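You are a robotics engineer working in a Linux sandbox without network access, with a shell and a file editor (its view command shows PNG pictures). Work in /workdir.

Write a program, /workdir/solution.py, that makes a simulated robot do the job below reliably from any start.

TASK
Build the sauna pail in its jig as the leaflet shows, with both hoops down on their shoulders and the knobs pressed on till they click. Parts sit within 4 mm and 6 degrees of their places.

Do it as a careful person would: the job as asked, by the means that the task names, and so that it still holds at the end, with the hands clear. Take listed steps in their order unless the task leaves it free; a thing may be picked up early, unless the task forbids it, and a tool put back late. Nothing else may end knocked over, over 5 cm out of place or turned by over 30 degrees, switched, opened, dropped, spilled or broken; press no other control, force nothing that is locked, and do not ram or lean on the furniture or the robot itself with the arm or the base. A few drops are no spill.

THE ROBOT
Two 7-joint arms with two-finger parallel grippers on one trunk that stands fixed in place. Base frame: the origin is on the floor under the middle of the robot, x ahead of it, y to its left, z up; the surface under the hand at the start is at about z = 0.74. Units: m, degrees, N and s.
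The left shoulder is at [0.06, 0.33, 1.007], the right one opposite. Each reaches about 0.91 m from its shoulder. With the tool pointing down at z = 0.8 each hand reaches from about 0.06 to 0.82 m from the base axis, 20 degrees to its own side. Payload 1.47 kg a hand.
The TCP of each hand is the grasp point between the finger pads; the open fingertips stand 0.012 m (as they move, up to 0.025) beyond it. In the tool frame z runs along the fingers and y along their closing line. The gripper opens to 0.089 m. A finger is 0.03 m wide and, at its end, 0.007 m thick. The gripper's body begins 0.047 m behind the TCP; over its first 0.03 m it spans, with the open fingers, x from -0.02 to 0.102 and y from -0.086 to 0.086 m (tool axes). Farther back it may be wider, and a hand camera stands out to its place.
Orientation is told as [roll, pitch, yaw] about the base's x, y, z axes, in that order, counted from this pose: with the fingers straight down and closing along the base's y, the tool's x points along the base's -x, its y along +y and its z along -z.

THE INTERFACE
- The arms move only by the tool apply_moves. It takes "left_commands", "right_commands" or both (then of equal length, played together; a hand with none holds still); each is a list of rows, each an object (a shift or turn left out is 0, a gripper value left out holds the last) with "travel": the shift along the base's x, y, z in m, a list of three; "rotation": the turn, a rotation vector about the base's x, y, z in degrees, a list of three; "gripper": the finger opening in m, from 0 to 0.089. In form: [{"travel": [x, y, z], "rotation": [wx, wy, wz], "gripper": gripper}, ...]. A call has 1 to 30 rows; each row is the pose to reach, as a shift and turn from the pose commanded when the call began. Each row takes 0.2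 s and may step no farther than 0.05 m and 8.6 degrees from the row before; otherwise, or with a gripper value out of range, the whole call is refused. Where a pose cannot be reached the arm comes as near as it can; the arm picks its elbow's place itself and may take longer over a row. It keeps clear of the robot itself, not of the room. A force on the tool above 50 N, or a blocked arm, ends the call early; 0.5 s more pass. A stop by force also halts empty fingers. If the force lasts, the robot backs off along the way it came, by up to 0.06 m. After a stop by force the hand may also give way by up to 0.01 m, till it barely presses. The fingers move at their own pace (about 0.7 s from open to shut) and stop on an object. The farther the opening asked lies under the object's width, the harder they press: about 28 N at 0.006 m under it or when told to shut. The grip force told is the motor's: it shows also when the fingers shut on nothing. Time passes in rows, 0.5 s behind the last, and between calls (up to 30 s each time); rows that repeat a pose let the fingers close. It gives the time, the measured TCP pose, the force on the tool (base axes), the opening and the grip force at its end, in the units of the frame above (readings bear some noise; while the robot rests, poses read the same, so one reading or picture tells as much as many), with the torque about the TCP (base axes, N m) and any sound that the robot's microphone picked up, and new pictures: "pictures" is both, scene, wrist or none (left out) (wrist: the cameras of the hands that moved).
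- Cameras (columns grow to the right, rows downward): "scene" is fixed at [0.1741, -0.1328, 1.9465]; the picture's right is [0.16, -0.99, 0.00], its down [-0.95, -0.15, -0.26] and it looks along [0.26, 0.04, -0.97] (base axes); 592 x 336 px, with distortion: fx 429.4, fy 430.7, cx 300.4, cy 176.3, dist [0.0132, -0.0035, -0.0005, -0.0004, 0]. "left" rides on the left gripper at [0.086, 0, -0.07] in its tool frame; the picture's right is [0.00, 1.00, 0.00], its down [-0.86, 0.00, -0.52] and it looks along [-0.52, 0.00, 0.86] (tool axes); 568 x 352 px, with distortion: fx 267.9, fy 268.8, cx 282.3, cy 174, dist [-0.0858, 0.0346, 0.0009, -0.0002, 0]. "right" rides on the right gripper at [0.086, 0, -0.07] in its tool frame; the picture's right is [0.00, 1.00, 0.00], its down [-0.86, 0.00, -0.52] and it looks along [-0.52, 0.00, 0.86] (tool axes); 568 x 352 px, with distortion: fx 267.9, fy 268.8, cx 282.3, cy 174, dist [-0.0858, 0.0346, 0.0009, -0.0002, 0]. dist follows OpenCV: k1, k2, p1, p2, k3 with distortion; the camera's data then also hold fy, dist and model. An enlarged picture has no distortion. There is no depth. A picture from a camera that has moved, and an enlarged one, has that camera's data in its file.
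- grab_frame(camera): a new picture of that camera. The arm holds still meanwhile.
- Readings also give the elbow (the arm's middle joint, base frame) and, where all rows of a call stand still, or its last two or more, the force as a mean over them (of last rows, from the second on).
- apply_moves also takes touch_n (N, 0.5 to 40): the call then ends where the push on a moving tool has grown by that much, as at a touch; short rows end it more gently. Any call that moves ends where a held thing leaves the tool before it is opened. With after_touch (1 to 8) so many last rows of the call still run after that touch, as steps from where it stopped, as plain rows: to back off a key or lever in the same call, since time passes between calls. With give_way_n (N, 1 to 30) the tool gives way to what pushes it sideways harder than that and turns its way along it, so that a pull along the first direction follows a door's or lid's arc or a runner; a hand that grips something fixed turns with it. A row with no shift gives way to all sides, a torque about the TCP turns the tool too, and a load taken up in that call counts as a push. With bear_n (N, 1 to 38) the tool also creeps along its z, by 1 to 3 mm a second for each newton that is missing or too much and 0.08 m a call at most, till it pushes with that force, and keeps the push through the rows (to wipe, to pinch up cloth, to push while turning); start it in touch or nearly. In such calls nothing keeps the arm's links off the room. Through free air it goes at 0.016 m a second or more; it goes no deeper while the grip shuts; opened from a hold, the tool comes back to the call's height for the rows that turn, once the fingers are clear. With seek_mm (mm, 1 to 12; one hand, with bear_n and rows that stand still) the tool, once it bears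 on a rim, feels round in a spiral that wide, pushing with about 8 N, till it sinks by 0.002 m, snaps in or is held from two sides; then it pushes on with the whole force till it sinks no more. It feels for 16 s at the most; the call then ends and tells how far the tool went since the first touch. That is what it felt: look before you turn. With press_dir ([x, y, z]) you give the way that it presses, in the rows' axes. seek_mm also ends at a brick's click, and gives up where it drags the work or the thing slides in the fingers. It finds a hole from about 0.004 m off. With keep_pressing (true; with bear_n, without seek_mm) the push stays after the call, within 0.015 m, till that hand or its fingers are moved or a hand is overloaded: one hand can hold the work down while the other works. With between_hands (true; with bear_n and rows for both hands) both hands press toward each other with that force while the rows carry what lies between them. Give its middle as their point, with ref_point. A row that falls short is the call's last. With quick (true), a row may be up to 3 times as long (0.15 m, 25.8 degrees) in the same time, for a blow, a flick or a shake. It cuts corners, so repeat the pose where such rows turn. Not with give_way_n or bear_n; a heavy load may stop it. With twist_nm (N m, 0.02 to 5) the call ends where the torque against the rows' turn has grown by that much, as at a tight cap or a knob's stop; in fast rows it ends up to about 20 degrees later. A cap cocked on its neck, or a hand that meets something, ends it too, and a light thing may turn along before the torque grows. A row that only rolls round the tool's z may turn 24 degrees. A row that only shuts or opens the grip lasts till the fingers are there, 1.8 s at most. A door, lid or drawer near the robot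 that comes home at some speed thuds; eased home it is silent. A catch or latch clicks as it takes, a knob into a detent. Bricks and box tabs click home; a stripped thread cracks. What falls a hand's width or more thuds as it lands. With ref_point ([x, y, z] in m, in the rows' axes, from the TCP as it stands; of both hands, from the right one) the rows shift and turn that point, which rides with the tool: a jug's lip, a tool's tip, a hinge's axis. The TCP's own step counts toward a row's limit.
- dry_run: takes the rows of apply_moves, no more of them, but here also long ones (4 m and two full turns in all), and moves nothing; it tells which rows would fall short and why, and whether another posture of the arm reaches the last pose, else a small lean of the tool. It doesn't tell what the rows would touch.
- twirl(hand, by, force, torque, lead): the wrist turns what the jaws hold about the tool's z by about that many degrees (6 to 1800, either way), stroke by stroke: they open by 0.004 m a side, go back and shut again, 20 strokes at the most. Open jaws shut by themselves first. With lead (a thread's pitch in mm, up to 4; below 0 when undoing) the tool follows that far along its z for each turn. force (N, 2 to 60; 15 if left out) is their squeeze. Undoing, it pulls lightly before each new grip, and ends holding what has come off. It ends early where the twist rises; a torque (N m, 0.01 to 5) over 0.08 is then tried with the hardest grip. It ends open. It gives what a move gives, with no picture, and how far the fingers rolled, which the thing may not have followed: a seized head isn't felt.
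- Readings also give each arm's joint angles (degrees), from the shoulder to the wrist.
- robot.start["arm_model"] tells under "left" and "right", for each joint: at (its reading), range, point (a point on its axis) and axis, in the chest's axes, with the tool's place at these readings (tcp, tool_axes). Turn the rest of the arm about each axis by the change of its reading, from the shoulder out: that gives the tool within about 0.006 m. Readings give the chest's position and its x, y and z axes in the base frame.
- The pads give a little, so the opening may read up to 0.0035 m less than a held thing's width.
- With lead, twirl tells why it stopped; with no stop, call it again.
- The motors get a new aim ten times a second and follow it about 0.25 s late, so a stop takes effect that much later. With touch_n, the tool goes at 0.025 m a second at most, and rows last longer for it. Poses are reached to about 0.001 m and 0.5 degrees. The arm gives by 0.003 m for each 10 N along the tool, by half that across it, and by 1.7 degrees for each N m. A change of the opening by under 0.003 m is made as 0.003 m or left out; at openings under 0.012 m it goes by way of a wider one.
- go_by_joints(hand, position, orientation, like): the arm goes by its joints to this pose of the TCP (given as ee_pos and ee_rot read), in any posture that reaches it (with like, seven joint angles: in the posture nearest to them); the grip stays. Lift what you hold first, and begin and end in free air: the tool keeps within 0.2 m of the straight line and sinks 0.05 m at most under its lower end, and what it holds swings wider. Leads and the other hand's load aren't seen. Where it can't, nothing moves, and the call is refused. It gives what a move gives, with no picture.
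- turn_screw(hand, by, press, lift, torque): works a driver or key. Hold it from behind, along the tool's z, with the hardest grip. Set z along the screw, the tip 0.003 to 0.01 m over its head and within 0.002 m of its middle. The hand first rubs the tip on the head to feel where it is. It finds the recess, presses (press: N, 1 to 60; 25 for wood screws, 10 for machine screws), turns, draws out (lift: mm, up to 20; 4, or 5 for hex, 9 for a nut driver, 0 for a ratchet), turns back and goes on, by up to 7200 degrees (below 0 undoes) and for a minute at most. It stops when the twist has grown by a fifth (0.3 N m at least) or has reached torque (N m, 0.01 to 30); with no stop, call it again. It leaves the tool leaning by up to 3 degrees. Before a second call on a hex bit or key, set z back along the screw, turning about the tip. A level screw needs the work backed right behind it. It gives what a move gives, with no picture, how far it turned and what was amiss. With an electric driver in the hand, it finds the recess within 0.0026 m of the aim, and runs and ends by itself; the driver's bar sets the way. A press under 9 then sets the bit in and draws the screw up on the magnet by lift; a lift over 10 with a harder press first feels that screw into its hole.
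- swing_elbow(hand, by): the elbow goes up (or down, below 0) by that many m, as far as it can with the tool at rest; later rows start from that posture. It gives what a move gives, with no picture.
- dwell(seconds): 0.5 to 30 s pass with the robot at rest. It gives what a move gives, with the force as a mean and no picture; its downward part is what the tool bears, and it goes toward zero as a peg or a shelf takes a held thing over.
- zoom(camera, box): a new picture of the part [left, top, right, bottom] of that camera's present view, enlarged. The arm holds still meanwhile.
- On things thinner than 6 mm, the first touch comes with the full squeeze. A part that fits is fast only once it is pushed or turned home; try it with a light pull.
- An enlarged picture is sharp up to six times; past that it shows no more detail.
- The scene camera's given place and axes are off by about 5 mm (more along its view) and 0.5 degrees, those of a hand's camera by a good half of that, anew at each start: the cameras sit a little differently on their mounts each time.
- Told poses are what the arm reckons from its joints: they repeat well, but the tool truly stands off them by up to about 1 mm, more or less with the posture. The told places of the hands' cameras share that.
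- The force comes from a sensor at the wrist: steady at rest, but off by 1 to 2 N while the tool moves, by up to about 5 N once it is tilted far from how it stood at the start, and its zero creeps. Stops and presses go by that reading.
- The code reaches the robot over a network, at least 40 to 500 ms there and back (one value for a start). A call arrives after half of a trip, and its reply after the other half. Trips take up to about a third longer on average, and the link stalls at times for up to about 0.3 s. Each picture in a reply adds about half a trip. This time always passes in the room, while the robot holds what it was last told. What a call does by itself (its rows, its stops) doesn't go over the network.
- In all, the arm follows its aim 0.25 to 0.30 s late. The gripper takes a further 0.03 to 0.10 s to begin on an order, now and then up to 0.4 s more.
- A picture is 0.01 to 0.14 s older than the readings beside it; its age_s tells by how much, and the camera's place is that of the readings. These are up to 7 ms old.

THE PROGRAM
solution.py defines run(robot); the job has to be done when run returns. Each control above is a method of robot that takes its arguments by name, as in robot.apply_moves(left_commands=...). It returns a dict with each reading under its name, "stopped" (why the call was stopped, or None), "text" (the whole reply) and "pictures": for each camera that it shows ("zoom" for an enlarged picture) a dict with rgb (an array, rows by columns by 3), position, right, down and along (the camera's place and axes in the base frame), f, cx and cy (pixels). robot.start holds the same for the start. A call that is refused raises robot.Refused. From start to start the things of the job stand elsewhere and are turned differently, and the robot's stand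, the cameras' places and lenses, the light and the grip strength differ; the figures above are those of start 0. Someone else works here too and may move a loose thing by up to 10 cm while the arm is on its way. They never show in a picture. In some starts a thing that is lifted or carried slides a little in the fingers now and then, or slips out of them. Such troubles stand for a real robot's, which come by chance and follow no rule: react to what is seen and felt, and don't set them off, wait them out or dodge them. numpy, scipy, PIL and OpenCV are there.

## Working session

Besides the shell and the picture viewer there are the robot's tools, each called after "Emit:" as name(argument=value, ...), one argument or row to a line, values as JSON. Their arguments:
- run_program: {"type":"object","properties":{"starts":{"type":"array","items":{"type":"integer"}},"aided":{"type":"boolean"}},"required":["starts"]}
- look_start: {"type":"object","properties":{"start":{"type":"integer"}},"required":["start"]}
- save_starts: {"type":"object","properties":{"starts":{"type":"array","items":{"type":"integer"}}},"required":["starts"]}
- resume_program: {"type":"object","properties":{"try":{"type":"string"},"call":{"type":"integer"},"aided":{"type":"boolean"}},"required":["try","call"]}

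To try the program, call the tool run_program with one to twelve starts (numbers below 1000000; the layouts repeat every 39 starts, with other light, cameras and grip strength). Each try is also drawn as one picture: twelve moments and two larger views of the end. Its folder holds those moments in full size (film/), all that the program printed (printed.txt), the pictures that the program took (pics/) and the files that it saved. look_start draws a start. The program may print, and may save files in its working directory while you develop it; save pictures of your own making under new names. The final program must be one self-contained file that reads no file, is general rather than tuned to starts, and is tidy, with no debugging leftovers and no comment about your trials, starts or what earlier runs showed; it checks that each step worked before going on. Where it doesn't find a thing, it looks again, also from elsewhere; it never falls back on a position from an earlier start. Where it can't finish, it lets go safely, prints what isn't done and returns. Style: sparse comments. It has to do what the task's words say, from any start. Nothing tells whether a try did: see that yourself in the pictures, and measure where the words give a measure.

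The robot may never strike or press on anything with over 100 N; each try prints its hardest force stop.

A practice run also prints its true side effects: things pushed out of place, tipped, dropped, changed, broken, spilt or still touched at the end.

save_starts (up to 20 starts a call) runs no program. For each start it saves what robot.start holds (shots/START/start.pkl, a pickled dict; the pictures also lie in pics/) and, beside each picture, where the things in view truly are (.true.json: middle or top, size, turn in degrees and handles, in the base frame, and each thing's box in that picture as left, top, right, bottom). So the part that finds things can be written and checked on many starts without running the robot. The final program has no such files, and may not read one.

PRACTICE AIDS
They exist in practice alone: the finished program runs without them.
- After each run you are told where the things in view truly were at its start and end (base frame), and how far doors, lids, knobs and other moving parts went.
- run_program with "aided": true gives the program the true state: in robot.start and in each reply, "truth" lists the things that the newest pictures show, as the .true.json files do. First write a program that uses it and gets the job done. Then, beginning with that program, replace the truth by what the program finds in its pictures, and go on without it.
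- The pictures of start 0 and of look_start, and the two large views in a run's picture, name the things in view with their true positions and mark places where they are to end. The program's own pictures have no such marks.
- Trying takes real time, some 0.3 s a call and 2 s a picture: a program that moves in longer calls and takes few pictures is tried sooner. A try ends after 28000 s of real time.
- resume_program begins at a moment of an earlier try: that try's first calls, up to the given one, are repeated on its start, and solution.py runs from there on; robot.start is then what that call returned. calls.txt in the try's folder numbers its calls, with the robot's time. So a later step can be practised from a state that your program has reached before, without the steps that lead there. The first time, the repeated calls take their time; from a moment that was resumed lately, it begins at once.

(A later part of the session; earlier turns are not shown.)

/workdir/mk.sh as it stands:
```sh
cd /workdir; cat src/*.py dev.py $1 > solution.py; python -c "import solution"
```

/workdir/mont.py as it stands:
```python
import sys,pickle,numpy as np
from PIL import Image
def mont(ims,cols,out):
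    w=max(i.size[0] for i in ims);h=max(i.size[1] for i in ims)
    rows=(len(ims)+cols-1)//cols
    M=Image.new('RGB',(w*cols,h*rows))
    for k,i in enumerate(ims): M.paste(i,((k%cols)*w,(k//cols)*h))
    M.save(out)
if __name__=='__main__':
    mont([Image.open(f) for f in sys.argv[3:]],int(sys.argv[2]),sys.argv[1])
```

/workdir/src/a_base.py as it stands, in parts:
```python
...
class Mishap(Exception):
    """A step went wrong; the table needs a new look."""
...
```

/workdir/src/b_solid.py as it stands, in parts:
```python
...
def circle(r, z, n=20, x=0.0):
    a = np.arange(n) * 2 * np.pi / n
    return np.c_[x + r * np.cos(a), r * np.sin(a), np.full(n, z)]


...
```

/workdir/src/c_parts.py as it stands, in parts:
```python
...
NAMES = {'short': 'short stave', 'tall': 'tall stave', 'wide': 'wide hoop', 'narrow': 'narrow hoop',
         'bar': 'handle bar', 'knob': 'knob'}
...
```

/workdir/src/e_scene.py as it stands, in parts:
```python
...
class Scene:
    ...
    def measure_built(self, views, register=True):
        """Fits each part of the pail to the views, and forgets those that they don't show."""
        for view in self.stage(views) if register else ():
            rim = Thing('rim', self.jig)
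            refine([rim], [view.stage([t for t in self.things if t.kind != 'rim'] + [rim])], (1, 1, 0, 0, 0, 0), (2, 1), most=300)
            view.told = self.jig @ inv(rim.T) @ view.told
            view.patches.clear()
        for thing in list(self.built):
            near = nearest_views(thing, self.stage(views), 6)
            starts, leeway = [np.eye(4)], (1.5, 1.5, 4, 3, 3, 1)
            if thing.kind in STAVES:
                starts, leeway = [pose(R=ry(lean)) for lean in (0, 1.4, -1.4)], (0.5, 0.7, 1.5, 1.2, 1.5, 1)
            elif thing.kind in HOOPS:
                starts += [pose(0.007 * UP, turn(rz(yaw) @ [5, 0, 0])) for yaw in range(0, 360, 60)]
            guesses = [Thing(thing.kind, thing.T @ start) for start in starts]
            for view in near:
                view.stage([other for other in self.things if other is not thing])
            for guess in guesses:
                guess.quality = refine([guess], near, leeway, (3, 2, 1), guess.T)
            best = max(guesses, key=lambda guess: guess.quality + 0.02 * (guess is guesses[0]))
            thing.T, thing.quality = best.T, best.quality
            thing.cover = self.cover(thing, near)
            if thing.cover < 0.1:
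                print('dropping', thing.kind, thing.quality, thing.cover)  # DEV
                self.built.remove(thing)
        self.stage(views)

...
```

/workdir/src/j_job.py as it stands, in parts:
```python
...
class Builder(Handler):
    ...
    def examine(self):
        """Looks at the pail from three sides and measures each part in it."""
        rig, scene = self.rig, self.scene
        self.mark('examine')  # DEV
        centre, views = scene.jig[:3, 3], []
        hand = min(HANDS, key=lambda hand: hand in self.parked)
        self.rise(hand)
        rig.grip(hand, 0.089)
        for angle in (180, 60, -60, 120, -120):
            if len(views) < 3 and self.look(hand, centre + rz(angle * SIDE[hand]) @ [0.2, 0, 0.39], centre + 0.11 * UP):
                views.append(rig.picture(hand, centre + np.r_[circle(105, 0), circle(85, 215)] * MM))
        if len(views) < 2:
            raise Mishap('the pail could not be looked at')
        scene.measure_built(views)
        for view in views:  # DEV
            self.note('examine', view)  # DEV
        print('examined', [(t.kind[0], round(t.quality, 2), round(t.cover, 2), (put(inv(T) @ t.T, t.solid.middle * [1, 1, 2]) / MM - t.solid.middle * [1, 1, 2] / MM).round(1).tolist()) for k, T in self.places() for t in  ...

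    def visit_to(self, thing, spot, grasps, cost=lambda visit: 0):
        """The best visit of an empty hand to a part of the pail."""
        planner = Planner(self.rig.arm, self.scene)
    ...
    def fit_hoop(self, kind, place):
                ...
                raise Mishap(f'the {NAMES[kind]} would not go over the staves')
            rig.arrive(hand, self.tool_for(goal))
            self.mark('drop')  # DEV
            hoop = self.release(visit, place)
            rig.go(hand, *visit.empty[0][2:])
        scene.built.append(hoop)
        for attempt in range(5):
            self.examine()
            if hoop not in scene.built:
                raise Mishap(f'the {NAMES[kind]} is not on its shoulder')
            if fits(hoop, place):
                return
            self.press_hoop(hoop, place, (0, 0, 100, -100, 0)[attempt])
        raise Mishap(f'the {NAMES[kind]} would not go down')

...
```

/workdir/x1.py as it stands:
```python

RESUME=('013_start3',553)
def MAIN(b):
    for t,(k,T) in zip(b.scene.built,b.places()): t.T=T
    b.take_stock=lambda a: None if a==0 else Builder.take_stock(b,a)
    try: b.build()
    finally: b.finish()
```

```bash
cd /workdir && cat runs/019_start3/printed.txt | cut -c1-900
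```

```text
@553 examine dropping short 0.3735580048521667 0.0897791001746461
examined [('t', 0.52, 2.93, [0.9, -1.1, -1.0]), ('t', 0.53, 2.95, [0.1, 0.6, -0.9]), ('s', 0.41, 2.55, [0.7, -0.1, -1.9]), ('s', 0.43, 2.55, [0.5, -0.2, -1.9]), ('s', 0.24, 2.43, [0.1, -0.8, -0.9]), ('s', 0.38, 2.49, [0.3, -0.7, -1.2]), ('s', 0.34, 2.41, [0.3, -0.6, -1.4]), ('s', 0.45, 2.44, [0.3, 0.3, -1.2]), ('s', 0.46, 1.44, [0.7, -0.6, -0.7]), ('s', 0.42, 1.49, [0.2, -0.3, -0.4]), ('s', 0.33, 0.28, [0.6, 0.2, -1.3]), ('s', 0.28, 1.2, [1.4, -0.4, -1.7]), ('s', 0.32, 0.86, [0.7, -0.7, -1.4])]
Not in place: short stave, wide hoop, narrow hoop, handle bar, knob, knob.
~^^^
  File "solution.py", line 2142, in MAIN
    try: b.build()
         ~~~~~~~^^
  File "solution.py", line 2056, in build
    steps[kind](kind, place)
    ~~~~~~~~~~~^^^^^^^^^^^^^
  File "solution.py", line 1909, in fit_hoop
    self.straighten()
    ~~~~~~~~~~~~~~~^^
  File "solution.py", line 1888, in straighten
    if put(inv(T) @ stave.T, [0, 0, min(2 * stave.solid.middle[2], NECK_TOP * MM)])[0] > 0.0016]
                    ^^^^^^^
AttributeError: 'NoneType' object has no attribute 'T'

clock: 901.1
left_ee_pos: [0.25, 0.6, 1.1501]
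left_ee_rot: [0.1, 0.0, -39.9]
left_ft_force: [0.3, 0.4, -0.3]
left_wrist_torque: [-0.05, 0.06, 0.0]
left_grip_width: 0.0888
left_finger_force: 0.1
left_joint angles: [-53.9, -26.1, -0.7, 111.7, -0.3, 94.3, 85.5]
left_elbow: [0.0109, 0.2639, 1.293]
right_ee_pos: [0.2502, -0.6002, 1.1503]
right_ee_rot: [0.0, -0.2, 40.0]
right_ft_force: [1.0, -0.9, -0.2]
right_wrist_torque: [0.13, 0.14, 0.0]
right_grip_width: 0.02
right_finger_force: 0.0
right_joint an
clock 901.1 cpu 3
```

```bash
cd /workdir && python mont.py v/a.png 2 runs/019_start3/n00[1-8]*.jpg
```

```text
(no output)
```

View /workdir/v/a.png

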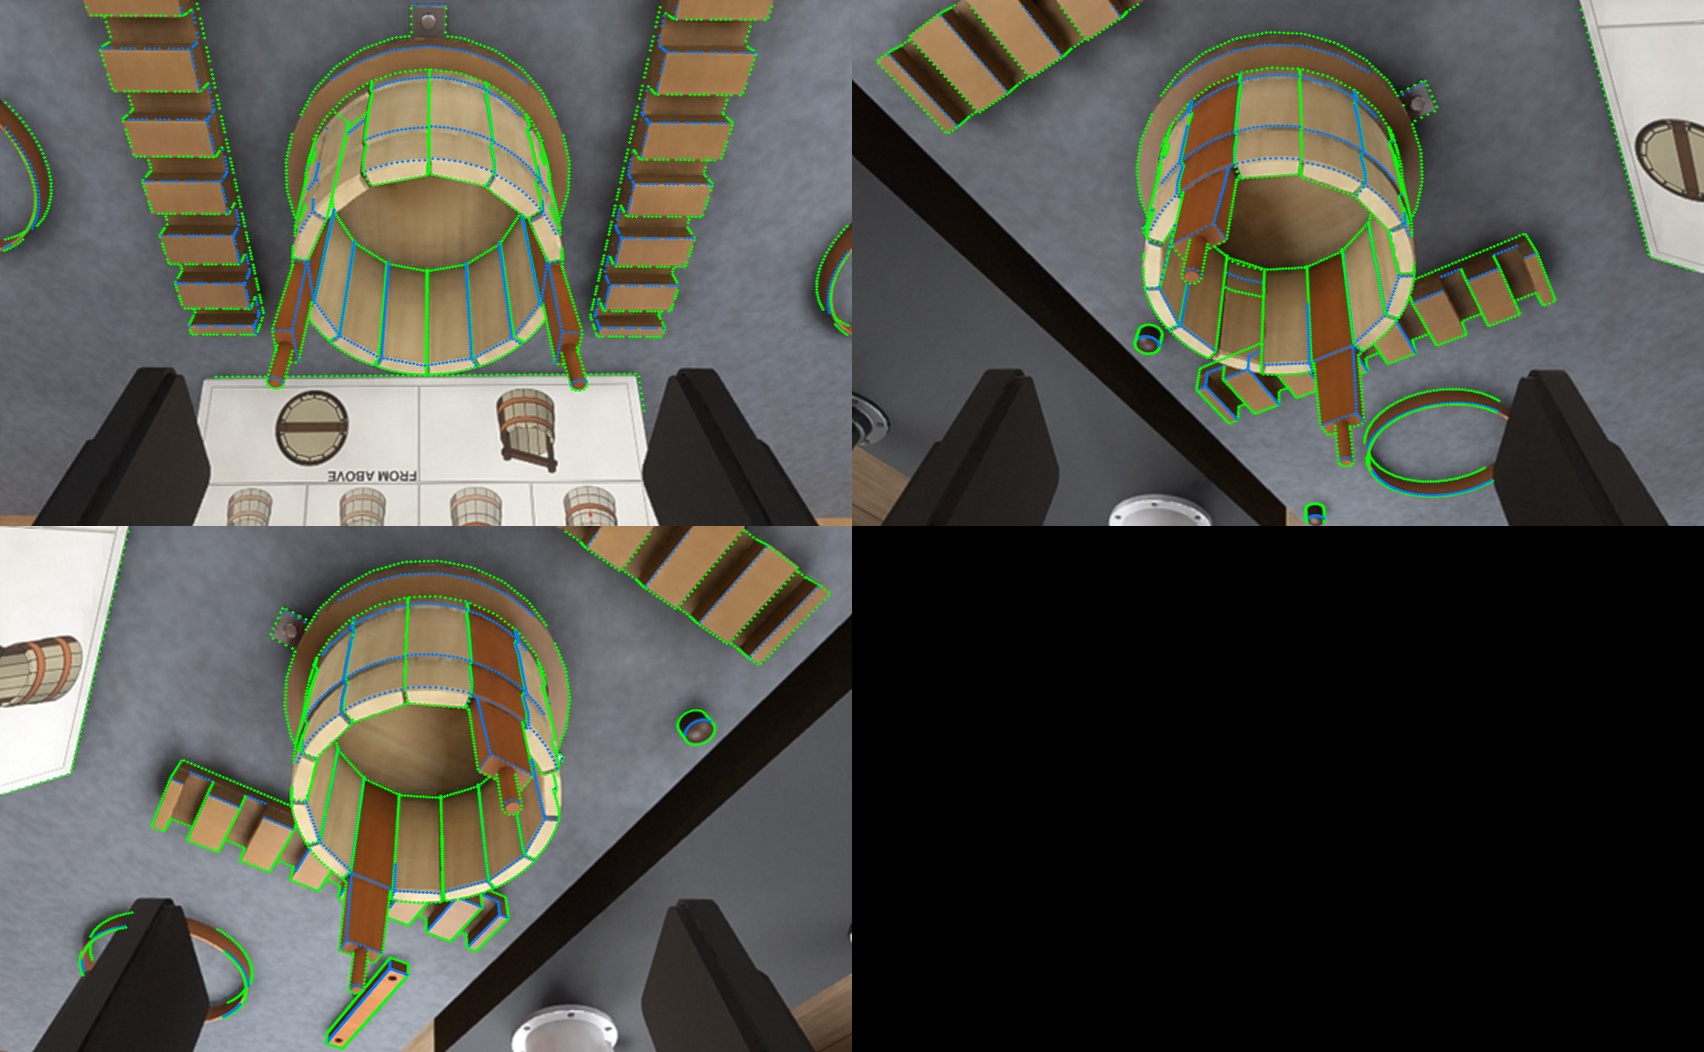

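```bash
cd /workdir && cat > ed.py <<'E'
def sub(f,a,b,n=1):
    f='/workdir/src/'+f if not f.startswith('/') else f
    s=open(f).read();assert s.count(a)>=1,(f,a);open(f,'w').write(s.replace(a,b) if n==0 else s.replace(a,b,n))
E
python - <<'E'
from ed import sub
sub('e_scene.py','if thing.cover < 0.1:','if thing.cover < -0.5:')
sub('e_scene.py','(0.5, 0.7, 1.5, 1.2, 1.5, 1)','(0.5, 0.7, 0.7, 1.2, 1.5, 1)')
sub('j_job.py','circle(105, 0), circle(85, 215)','circle(101, 25), circle(75, 190)')
sub('j_job.py','''        scene.measure_built(views)
''','''        count = len(scene.built)
        scene.measure_built(views)
''')
sub('j_job.py','''if t])  # DEV
''','''if t])  # DEV
        if len(scene.built) < count:
            raise Mishap('a part of the pail is not in its place')
''')
sub('j_job.py','''            if hoop not in scene.built:
                raise Mishap(f'the {NAMES[kind]} is not on its shoulder')
''','')
E
sh mk.sh x1.py
```

```text
(no output)
```

Emit:
resume_program(
  try="013_start3",
  call=553,
)

```text
start 3: the program ran to its end; ended at 2153 s after 721 calls; force stops 0; side effects: none; picture: runs/020_start3/film.png
truly, at the start (base frame, m): tall brown stave middle [0.236, -0.203, 0.839], turned -139.0 degrees; short pale stave middle [0.617, -0.198, 0.802], turned 170.0 degrees; short pale stave middle [0.451, -0.102, 0.802], turned -177.0 degrees; short pale stave middle [0.603, -0.08, 0.802], turned 132.0 degrees; short pale stave middle [0.313, -0.042, 0.802], turned -53.0 degrees; short pale stave middle [0.556, 0.059, 0.802], turned 20.0 degrees; short pale stave middle [0.568, -0.003, 0.802], turned -134.0 degrees; tall brown stave middle [0.282, 0.053, 0.839], turned 126.0 degrees; short pale stave middle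 [0.424, 0.245, 0.802], turned 118.0 degrees; short pale stave middle [0.232, 0.236, 0.802], turned -169.0 degrees; short pale stave middle [0.236, -0.009, 0.802], turned -145.0 degrees; short pale stave middle [0.519, 0.116, 0.802], turned 102.0 degrees; short pale stave middle [0.328, 0.476, 0.802], turned -83.0 degrees; short pale stave middle [0.242, 0.364, 0.802], turned 102.0 degrees; wide copper hoop middle [0.507, 0.438, 0.748], turned 51.0 degrees; narrow copper hoop middle [0.418, -0.346, 0.748], turned 52.0 degrees
truly, at the end (base frame, m): tall brown stave middle [0.43, -0.055, 0.849], turned -90.0 degrees; short pale stave middle [0.504, 0.037, 0.812], turned 13.0 degrees; short pale stave middle [0.398, 0.088, 0.812], turned 116.0 degrees; short pale stave middle [0.489, -0.027, 0.812], turned -38.0 degrees; short pale stave middle [0.398, -0.049, 0.813], turned -115.0 degrees; short pale stave middle [0.372, 0.067, 0.812], turned 142.0 degrees; short pale stave middle [0.463, -0.048, 0.812], turned -64.0 degrees; tall brown stave middle [0.43, 0.095, 0.849], turned 91.0 degrees; short pale stave middle [0.504, 0.003, 0.812], turned -12.0 degrees; short pale stave middle [0.357, 0.037, 0.812], turned 168.0 degrees; short pale stave middle [0.464, 0.088, 0.812], turned 65.0 degrees; short pale stave middle [0.49, 0.067, 0.813], turned 39.0 degrees; short pale stave middle [0.372, -0.027, 0.812], turned -141.0 degrees; short pale stave middle [0.356, 0.004, 0.812], turned -167.0 degrees; wide copper hoop middle [0.429, 0.02, 0.789], turned 117.0 degrees; narrow copper hoop middle [0.43, 0.02, 0.854], turned -25.0 degrees
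16 [-0.23  0.67  0.63] [0.0003 0.4473]
  held 0.53 0 [-0.4 -0.  -0.1] [0.1 0.  0. ]
  target 0.68 [-0.8 -0.4 -0. ]
  lower True [-0.5 -0.1 11.7]
  lower True [-0.2  0.   3.4]
  press 12 None [-1.3 -2.2  1.3] [-0.9  1.   2.1]
  press 18 snap [-2.6 -3.8 -2. ] [-1.4  1.2  2. ]
  placed 0.41 [-0.6 -0.3 -0.7] [ 0.4 -0.5 -0. ]
@741  knob stops 0 right [ 0.239 -0.399  0.749] tilt 0 tool 25 25 w 0.022 0.2 0.2 to [ 0.43  -0.05   0.939]
  pick 0.71 2.32 [0.0011 3.869 ]
  grip 0.0219 [ 2.42 -1.51 -0.73] [0.0008 0.0602]
  held 0.36 0 [-0.6  0.2 -0.4] [-0.2 -0.1  0. ]
  target 0.57 [ 0.2  0.2 -0. ]
  lower True [-0.  -0.2  3.1]
  press 12 snap [ 0.7  1.2 -0.2] [ 1.6 -0.8  0.8]
  placed 0.35 [ 0.4  0.2 -0.2] [ 0.2 -0.   0. ]
@771 examine dropping short 0.3912195082458017 -0.9521063764604281
examined [('t', 0.43, 2.6, [-0.1, -0.3, -0.3]), ('t', 0.49, 2.64, [0.2, 0.6, -1.4]), ('s', 0.37, 2.4, [0.6, -1.0, -1.9]), ('s', 0.33, 2.45, [0.7, -0.3, -2.3]), ('s', 0.19, 1.98, [0.3, -1.4, -0.7]), ('s', 0.28, 2.26, [0.6, -0.6, -1.9]), ('s', 0.27, 1.9, [0.5, -1.5, -1.2]), ('s', 0.33, 2.03, [0.6, 0.7, -1.3]), ('s', 0.41, -0.47, [0.5, 0.8, -0.7]), ('s', 0.32, -0.08, [0.2, -0.5, -0.6]), ('s', 0.37, 0.01, [0.5, 0.3, -1.6]), ('s', 0.28, 1.81, [0.1, -1.0, -1.7]), ('s', 0.31, 1.78, [0.9, -1.2, -1.7]), ('w', 0.49, 2.15, [-0.2, 0.4, 1.1]), ('n', 0.47, 2.14, [0.1, 0.0, -0.0]), ('b', 0.55, 2.72, [0.1, -0.5, -1.2]), ('k', 0.32, 0.44, [0.2, -0.3, -0.6]), ('k', 0.27, 0.44, [0.0, -0.6, -0.9])]
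Looking again: a part of the pail is not in its place.
@781 stock dropping short 0.21205364436911603 -0.5467405299138567
missing ['short', 'short']
stock 17 built; missing ['short', 'short'] []
Looking again: no short stave is in sight.
@880 stock dropping short 0.16728408094455186 -1.3770307009472638
missing ['short', 'short', 'short']
stock 16 built; missing ['short', 'short', 'short'] []
Looking again: no short stave is in sight.
@978 stock missing ['short', 'short', 'short']
stock 16 built; missing ['short', 'short', 'short'] []
Looking again: no short stave is in sight.
@1076 stock missing ['short', 'short', 'short']
stock 16 built; missing ['short', 'short', 'short'] []
Looking again: no short stave is in sight.
@1174 stock missing ['short', 'short', 'short']
dropping short 0.2360105024387548 -0.5329168571360651
stock 15 built; missing ['short', 'short', 'short', 'short'] []
Looking again: no short stave is in sight.
Not in place: short stave, short stave, short stave, short stave.
clock 2153.1 cpu 137
```

```bash
cd /workdir && cat runs/020_start3/printed.txt | cut -c1-900
```

```text
@553 examine examined [('t', 0.52, 2.94, [1.0, -1.1, -0.8]), ('t', 0.55, 2.98, [0.2, 0.6, -0.9]), ('s', 0.36, 2.58, [0.3, -0.3, -1.2]), ('s', 0.42, 2.6, [0.3, -0.2, -1.4]), ('s', 0.23, 2.39, [0.0, -0.5, -0.7]), ('s', 0.36, 2.55, [0.2, -0.6, -0.9]), ('s', 0.36, 2.55, [0.2, -0.2, -0.9]), ('s', 0.47, 2.53, [0.2, 0.2, -0.8]), ('s', 0.45, 1.48, [0.8, -0.1, -0.2]), ('s', 0.42, 1.49, [-0.0, -0.2, -0.6]), ('s', 0.34, 0.79, [0.6, -0.1, -1.0]), ('s', 0.35, -0.04, [0.1, 0.4, -1.1]), ('s', 0.28, 1.23, [1.4, -0.1, -1.4]), ('s', 0.34, 0.8, [0.7, -0.9, -1.3])]
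@563  wide stops 0 left [0.507 0.438 0.748] tilt 0 tool 0 0 w 0.0036000000000000003 0.0 0.0 to [0.43  0.02  0.871]
  pick 0.2 2.1 [0.0027 2.906 ]
  grip 0.0041 [0.26 0.49 0.28] [0.0006 0.2012]
  held 0.56 0 [ 0.4 -0.7  0.9] [-1.3 -0.   0.1]
  target 0.32 [-0.7  0.6 -0. ]
  lower False [-0.6  1.  -0.2]
  held 0.58 0 [ 0.2 -0.2  0. ] [-0.3 -0.4 -0.1]
@587 drop @590 examine examined [('t', 0.54, 2.88, [0.8, -0.9, -0.9]), ('t', 0.54, 2.89, [0.2, 0.5, -1.0]), ('s', 0.35, 2.48, [0.5, -0.0, -1.7]), ('s', 0.42, 2.42, [0.5, -0.2, -1.9]), ('s', 0.21, 2.25, [0.0, -0.6, -0.9]), ('s', 0.37, 2.36, [0.3, -0.5, -1.3]), ('s', 0.35, 2.45, [0.1, -0.5, -1.2]), ('s', 0.45, 2.45, [0.2, -0.0, -1.1]), ('s', 0.43, 1.51, [0.6, 0.7, -0.5]), ('s', 0.39, 1.29, [0.2, -0.8, -0.7]), ('s', 0.31, 0.51, [0.2, -0.2, -1.3]), ('s', 0.33, -0.23, [0.1, 0.1, -1.1]), ('s', 0.27, 1.05, [0.5, -1.0, -1.6]), ('s', 0.41, 0.84, [3.5, -0.7, -1.4]), ('w', 0.47, 2.08, [0.0, 0.4, 1.6])]
@600 examine examined [('t', 0.55, 2.88, [0.7, -0.9, -0.8]), ('t', 0.55, 2.89, [0.1, 0.5, -1.0]), ('s', 0.37, 2.43, [0.6, 0.0, -1.9]), ('s', 0.41, 2.41, [0.5, -0.2, -2.2]), ('s', 0.21, 2.24, [0.0, -0.6, -0.8]), ('s', 0.37, 2.35, [0.4, -0.5, -1.5]), ('s', 0.33, 2.44, [0.1, -0.3, -1.3]), ('s', 0.44, 2.46, [0.2, -0.0, -1.2]), ('s', 0.42, 1.47, [0.7, 0.8, -0.4]), ('s', 0.38, 1.26, [0.3, -0.6, -0.7]), ('s', 0.3, 0.5, [0.2, -0.1, -1.3]), ('s', 0.33, -0.31, [0.1, 0.2, -1.4]), ('s', 0.28, 0.9, [0.4, -0.9, -1.7]), ('s', 0.43, 0.8, [3.6, -0.9, -1.2]), ('w', 0.47, 2.13, [-0.1, 0.4, 1.7])]
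straighten short
  grip 0.0111 [ 0.23  0.65 -0.1 ] [0.0008 0.2444]
@625 examine examined [('t', 0.54, 2.87, [0.8, -0.9, -0.8]), ('t', 0.54, 2.89, [0.1, 0.5, -1.0]), ('s', 0.37, 2.47, [0.6, 0.1, -1.9]), ('s', 0.42, 2.4, [0.5, -0.2, -2.2]), ('s', 0.22, 2.23, [-0.0, -0.5, -0.8]), ('s', 0.37, 2.34, [0.3, -0.5, -1.3]), ('s', 0.34, 2.42, [0.2, -0.2, -1.3]), ('s', 0.46, 2.46, [0.2, 0.1, -1.2]), ('s', 0.42, 1.43, [0.7, 0.9, -0.4]), ('s', 0.38, 1.25, [0.2, -0.5, -0.7]), ('s', 0.32, 0.49, [0.2, -0.0, -1.4]), ('s', 0.36, -0.42, [0.2, 0.2, -1.4]), ('s', 0.22, 0.94, [0.3, -0.9, -1.7]), ('s', 0.34, 0.74, [1.0, -1.0, -1.3]), ('w', 0.47, 2.13, [0.0, 0.5, 1.5])]
@635  narrow stops 0 left [ 0.419 -0.346  0.748] tilt 0 tool 0 0 w 0.0036000000000000003 0.0 0.0 to [0.43  0.02  0.871]
  pick 0.48 2.95 [0.0009 0.196 ]
  grip 0.0041 [0.02 0.61 0.  ] [0.0002 0.5966]
  held 0.5 0 [ 0.1 -0.7  0.3] [-1.1  0.2  0. ]
  target 0.33 [-0.6  0.3 -0. ]
  lower False [-0.3 -0.1 -0.4]
  held 0.55 0 [ 0.  -0.3  0.3] [-0.  -0.2 -0. ]
@658 drop @661 examine examined [('t', 0.54, 2.77, [0.8, -1.0, -0.9]), ('t', 0.55, 2.8, [0.3, 0.6, -1.1]), ('s', 0.37, 2.41, [0.7, 0.0, -2.1]), ('s', 0.4, 2.45, [0.7, -0.2, -2.2]), ('s', 0.19, 2.22, [-0.2, -0.7, -0.8]), ('s', 0.36, 2.34, [0.7, -0.4, -1.8]), ('s', 0.3, 2.46, [0.4, -0.4, -1.5]), ('s', 0.4, 2.46, [0.4, -0.0, -1.4]), ('s', 0.41, 1.44, [0.6, 1.1, -0.6]), ('s', 0.37, 1.21, [0.3, -0.7, -0.8]), ('s', 0.32, 0.49, [0.5, -0.1, -1.5]), ('s', 0.34, -0.25, [0.3, 0.2, -1.4]), ('s', 0.28, 0.9, [0.9, -1.1, -1.8]), ('s', 0.33, 0.78, [0.9, -0.9, -1.6]), ('w', 0.48, 2.14, [-0.1, 0.5, 1.4]), ('n', 0.5, 2.38, [0.2, -0.1, 0.0])]
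@671  bar stops 0 left [0.297 0.389 0.747] tilt 0 tool 12 12 w 0.022 1.1 0.0 to [0.43  0.02  0.925]
  pick 0.74 3.03 [0.001  0.0238]
  grip 0.0219 [-0.07  0.7   0.26] [0.0007 0.2749]
  held 0.71 0 [-0.4 -0.1  0.7] [ 0.2 -0.2 -0.1]
  held 0.72 0 [ 0.  -0.   0.2] [ 0. -0.  0.]
  peg 0.53 [-69.5  -0.2  23.1]
  peg 0.57 [70.1 -1.  23.1]
  held 0.78 0 [ 0.   0.1 -0.2] [-0.1  0.1  0. ]
  lower False [ 0.3 -0.9  0.5]
  lower False [ 0.4 -0.3  0.1]
  lower False [-0.  -0.8  3.2]
  placed 0.76 [-0.2 -0.5 -0.5] [0.1 0.3 0.1]
@708  knob stops 0 left [ 0.243 -0.066  0.749] tilt 0 tool 0 0 w 0.022 0.0 0.0 to [0.43  0.089 0.939]
  pick 0.81 2.7 [0.0011 0.8578]
  grip 0.0216 [-0.23  0.67  0.63] [0.0003 0.4473]
  held 0.53 0 [-0.4 -0.  -0.1] [0.1 0.  0. ]
  target 0.68 [-0.8 -0.4 -0. ]
  lower True [-0.5 -0.1 11.7]
  lower True [-0.2  0.   3.4]
  press 12 None [-1.3 -2.2  1.3] [-0.9  1.   2.1]
  press 18 snap [-2.6 -3.8 -2. ] [-1.4  1.2  2. ]
  placed 0.41 [-0.6 -0.3 -0.7] [ 0.4 -0.5 -0. ]
@741  knob stops 0 right [ 0.239 -0.399  0.749] tilt 0 tool 25 25 w 0.022 0.2 0.2 to [ 0.43  -0.05   0.939]
  pick 0.71 2.32 [0.0011 3.869 ]
  grip 0.0219 [ 2.42 -1.51 -0.73] [0.0008 0.0602]
  held 0.36 0 [-0.6  0.2 -0.4] [-0.2 -0.1  0. ]
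  target 0.57 [ 0.2  0.2 -0. ]
  lower True [-0.  -0.2  3.1]
  press 12 snap [ 0.7  1.2 -0.2] [ 1.6 -0.8  0.8]
  placed 0.35 [ 0.4  0.2 -0.2] [ 0.2 -0.   0. ]
@771 examine dropping short 0.3912195082458017 -0.9521063764604281
examined [('t', 0.43, 2.6, [-0.1, -0.3, -0.3]), ('t', 0.49, 2.64, [0.2, 0.6, -1.4]), ('s', 0.37, 2.4, [0.6, -1.0, -1.9]), ('s', 0.33, 2.45, [0.7, -0.3, -2.3]), ('s', 0.19, 1.98, [0.3, -1.4, -0.7]), ('s', 0.28, 2.26, [0.6, -0.6, -1.9]), ('s', 0.27, 1.9, [0.5, -1.5, -1.2]), ('s', 0.33, 2.03, [0.6, 0.7, -1.3]), ('s', 0.41, -0.47, [0.5, 0.8, -0.7]), ('s', 0.32, -0.08, [0.2, -0.5, -0.6]), ('s', 0.37, 0.01, [0.5, 0.3, -1.6]), ('s', 0.28, 1.81, [0.1, -1.0, -1.7]), ('s', 0.31, 1.78, [0.9, -1.2, -1.7]), ('w', 0.49, 2.15, [-0.2, 0.4, 1.1]), ('n', 0.47, 2.14, [0.1, 0.0, -0.0]), ('b', 0.55, 2.72, [0.1, -0.5, -1.2]), ('k', 0.32, 0.44, [0.2, -0.3, -0.6]), ('k', 0.27, 0.44, [0.0, -0.6, -0.9])]
Looking again: a part of the pail is not in its place.
@781 stock dropping short 0.21205364436911603 -0.5467405299138567
missing ['short', 'short']
stock 17 built; missing ['short', 'short'] []
Looking again: no short stave is in sight.
@880 stock dropping short 0.16728408094455186 -1.3770307009472638
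missing ['short', 'short', 'short']
stock 16 built; missing ['short', 'short', 'short'] []
Looking again: no short stave is in sight.
@978 stock missing ['short', 'short', 'short']
stock 16 built; missing ['short', 'short', 'short'] []
Looking again: no short stave is in sight.
@1076 stock missing ['short', 'short', 'short']
stock 16 built; missing ['short', 'short', 'short'] []
Looking again: no short stave is in sight.
@1174 stock missing ['short', 'short', 'short']
dropping short 0.2360105024387548 -0.5329168571360651
stock 15 built; missing ['short', 'short', 'short', 'short'] []
Looking again: no short stave is in sight.
Not in place: short stave, short stave, short stave, short stave.
clock 2153.1 cpu 137
```

```bash
cd /workdir && ls runs/020_start3/*examine* | tail -3 && python mont.py v/a.png 2 $(ls runs/020_start3/*examine* | tail -3) runs/020_start3/$(cd runs/020_start3; ls *pick* | head -1)
```

```text
runs/020_start3/n037_examine.jpg
runs/020_start3/n038_examine.jpg
runs/020_start3/n039_examine.jpg
```

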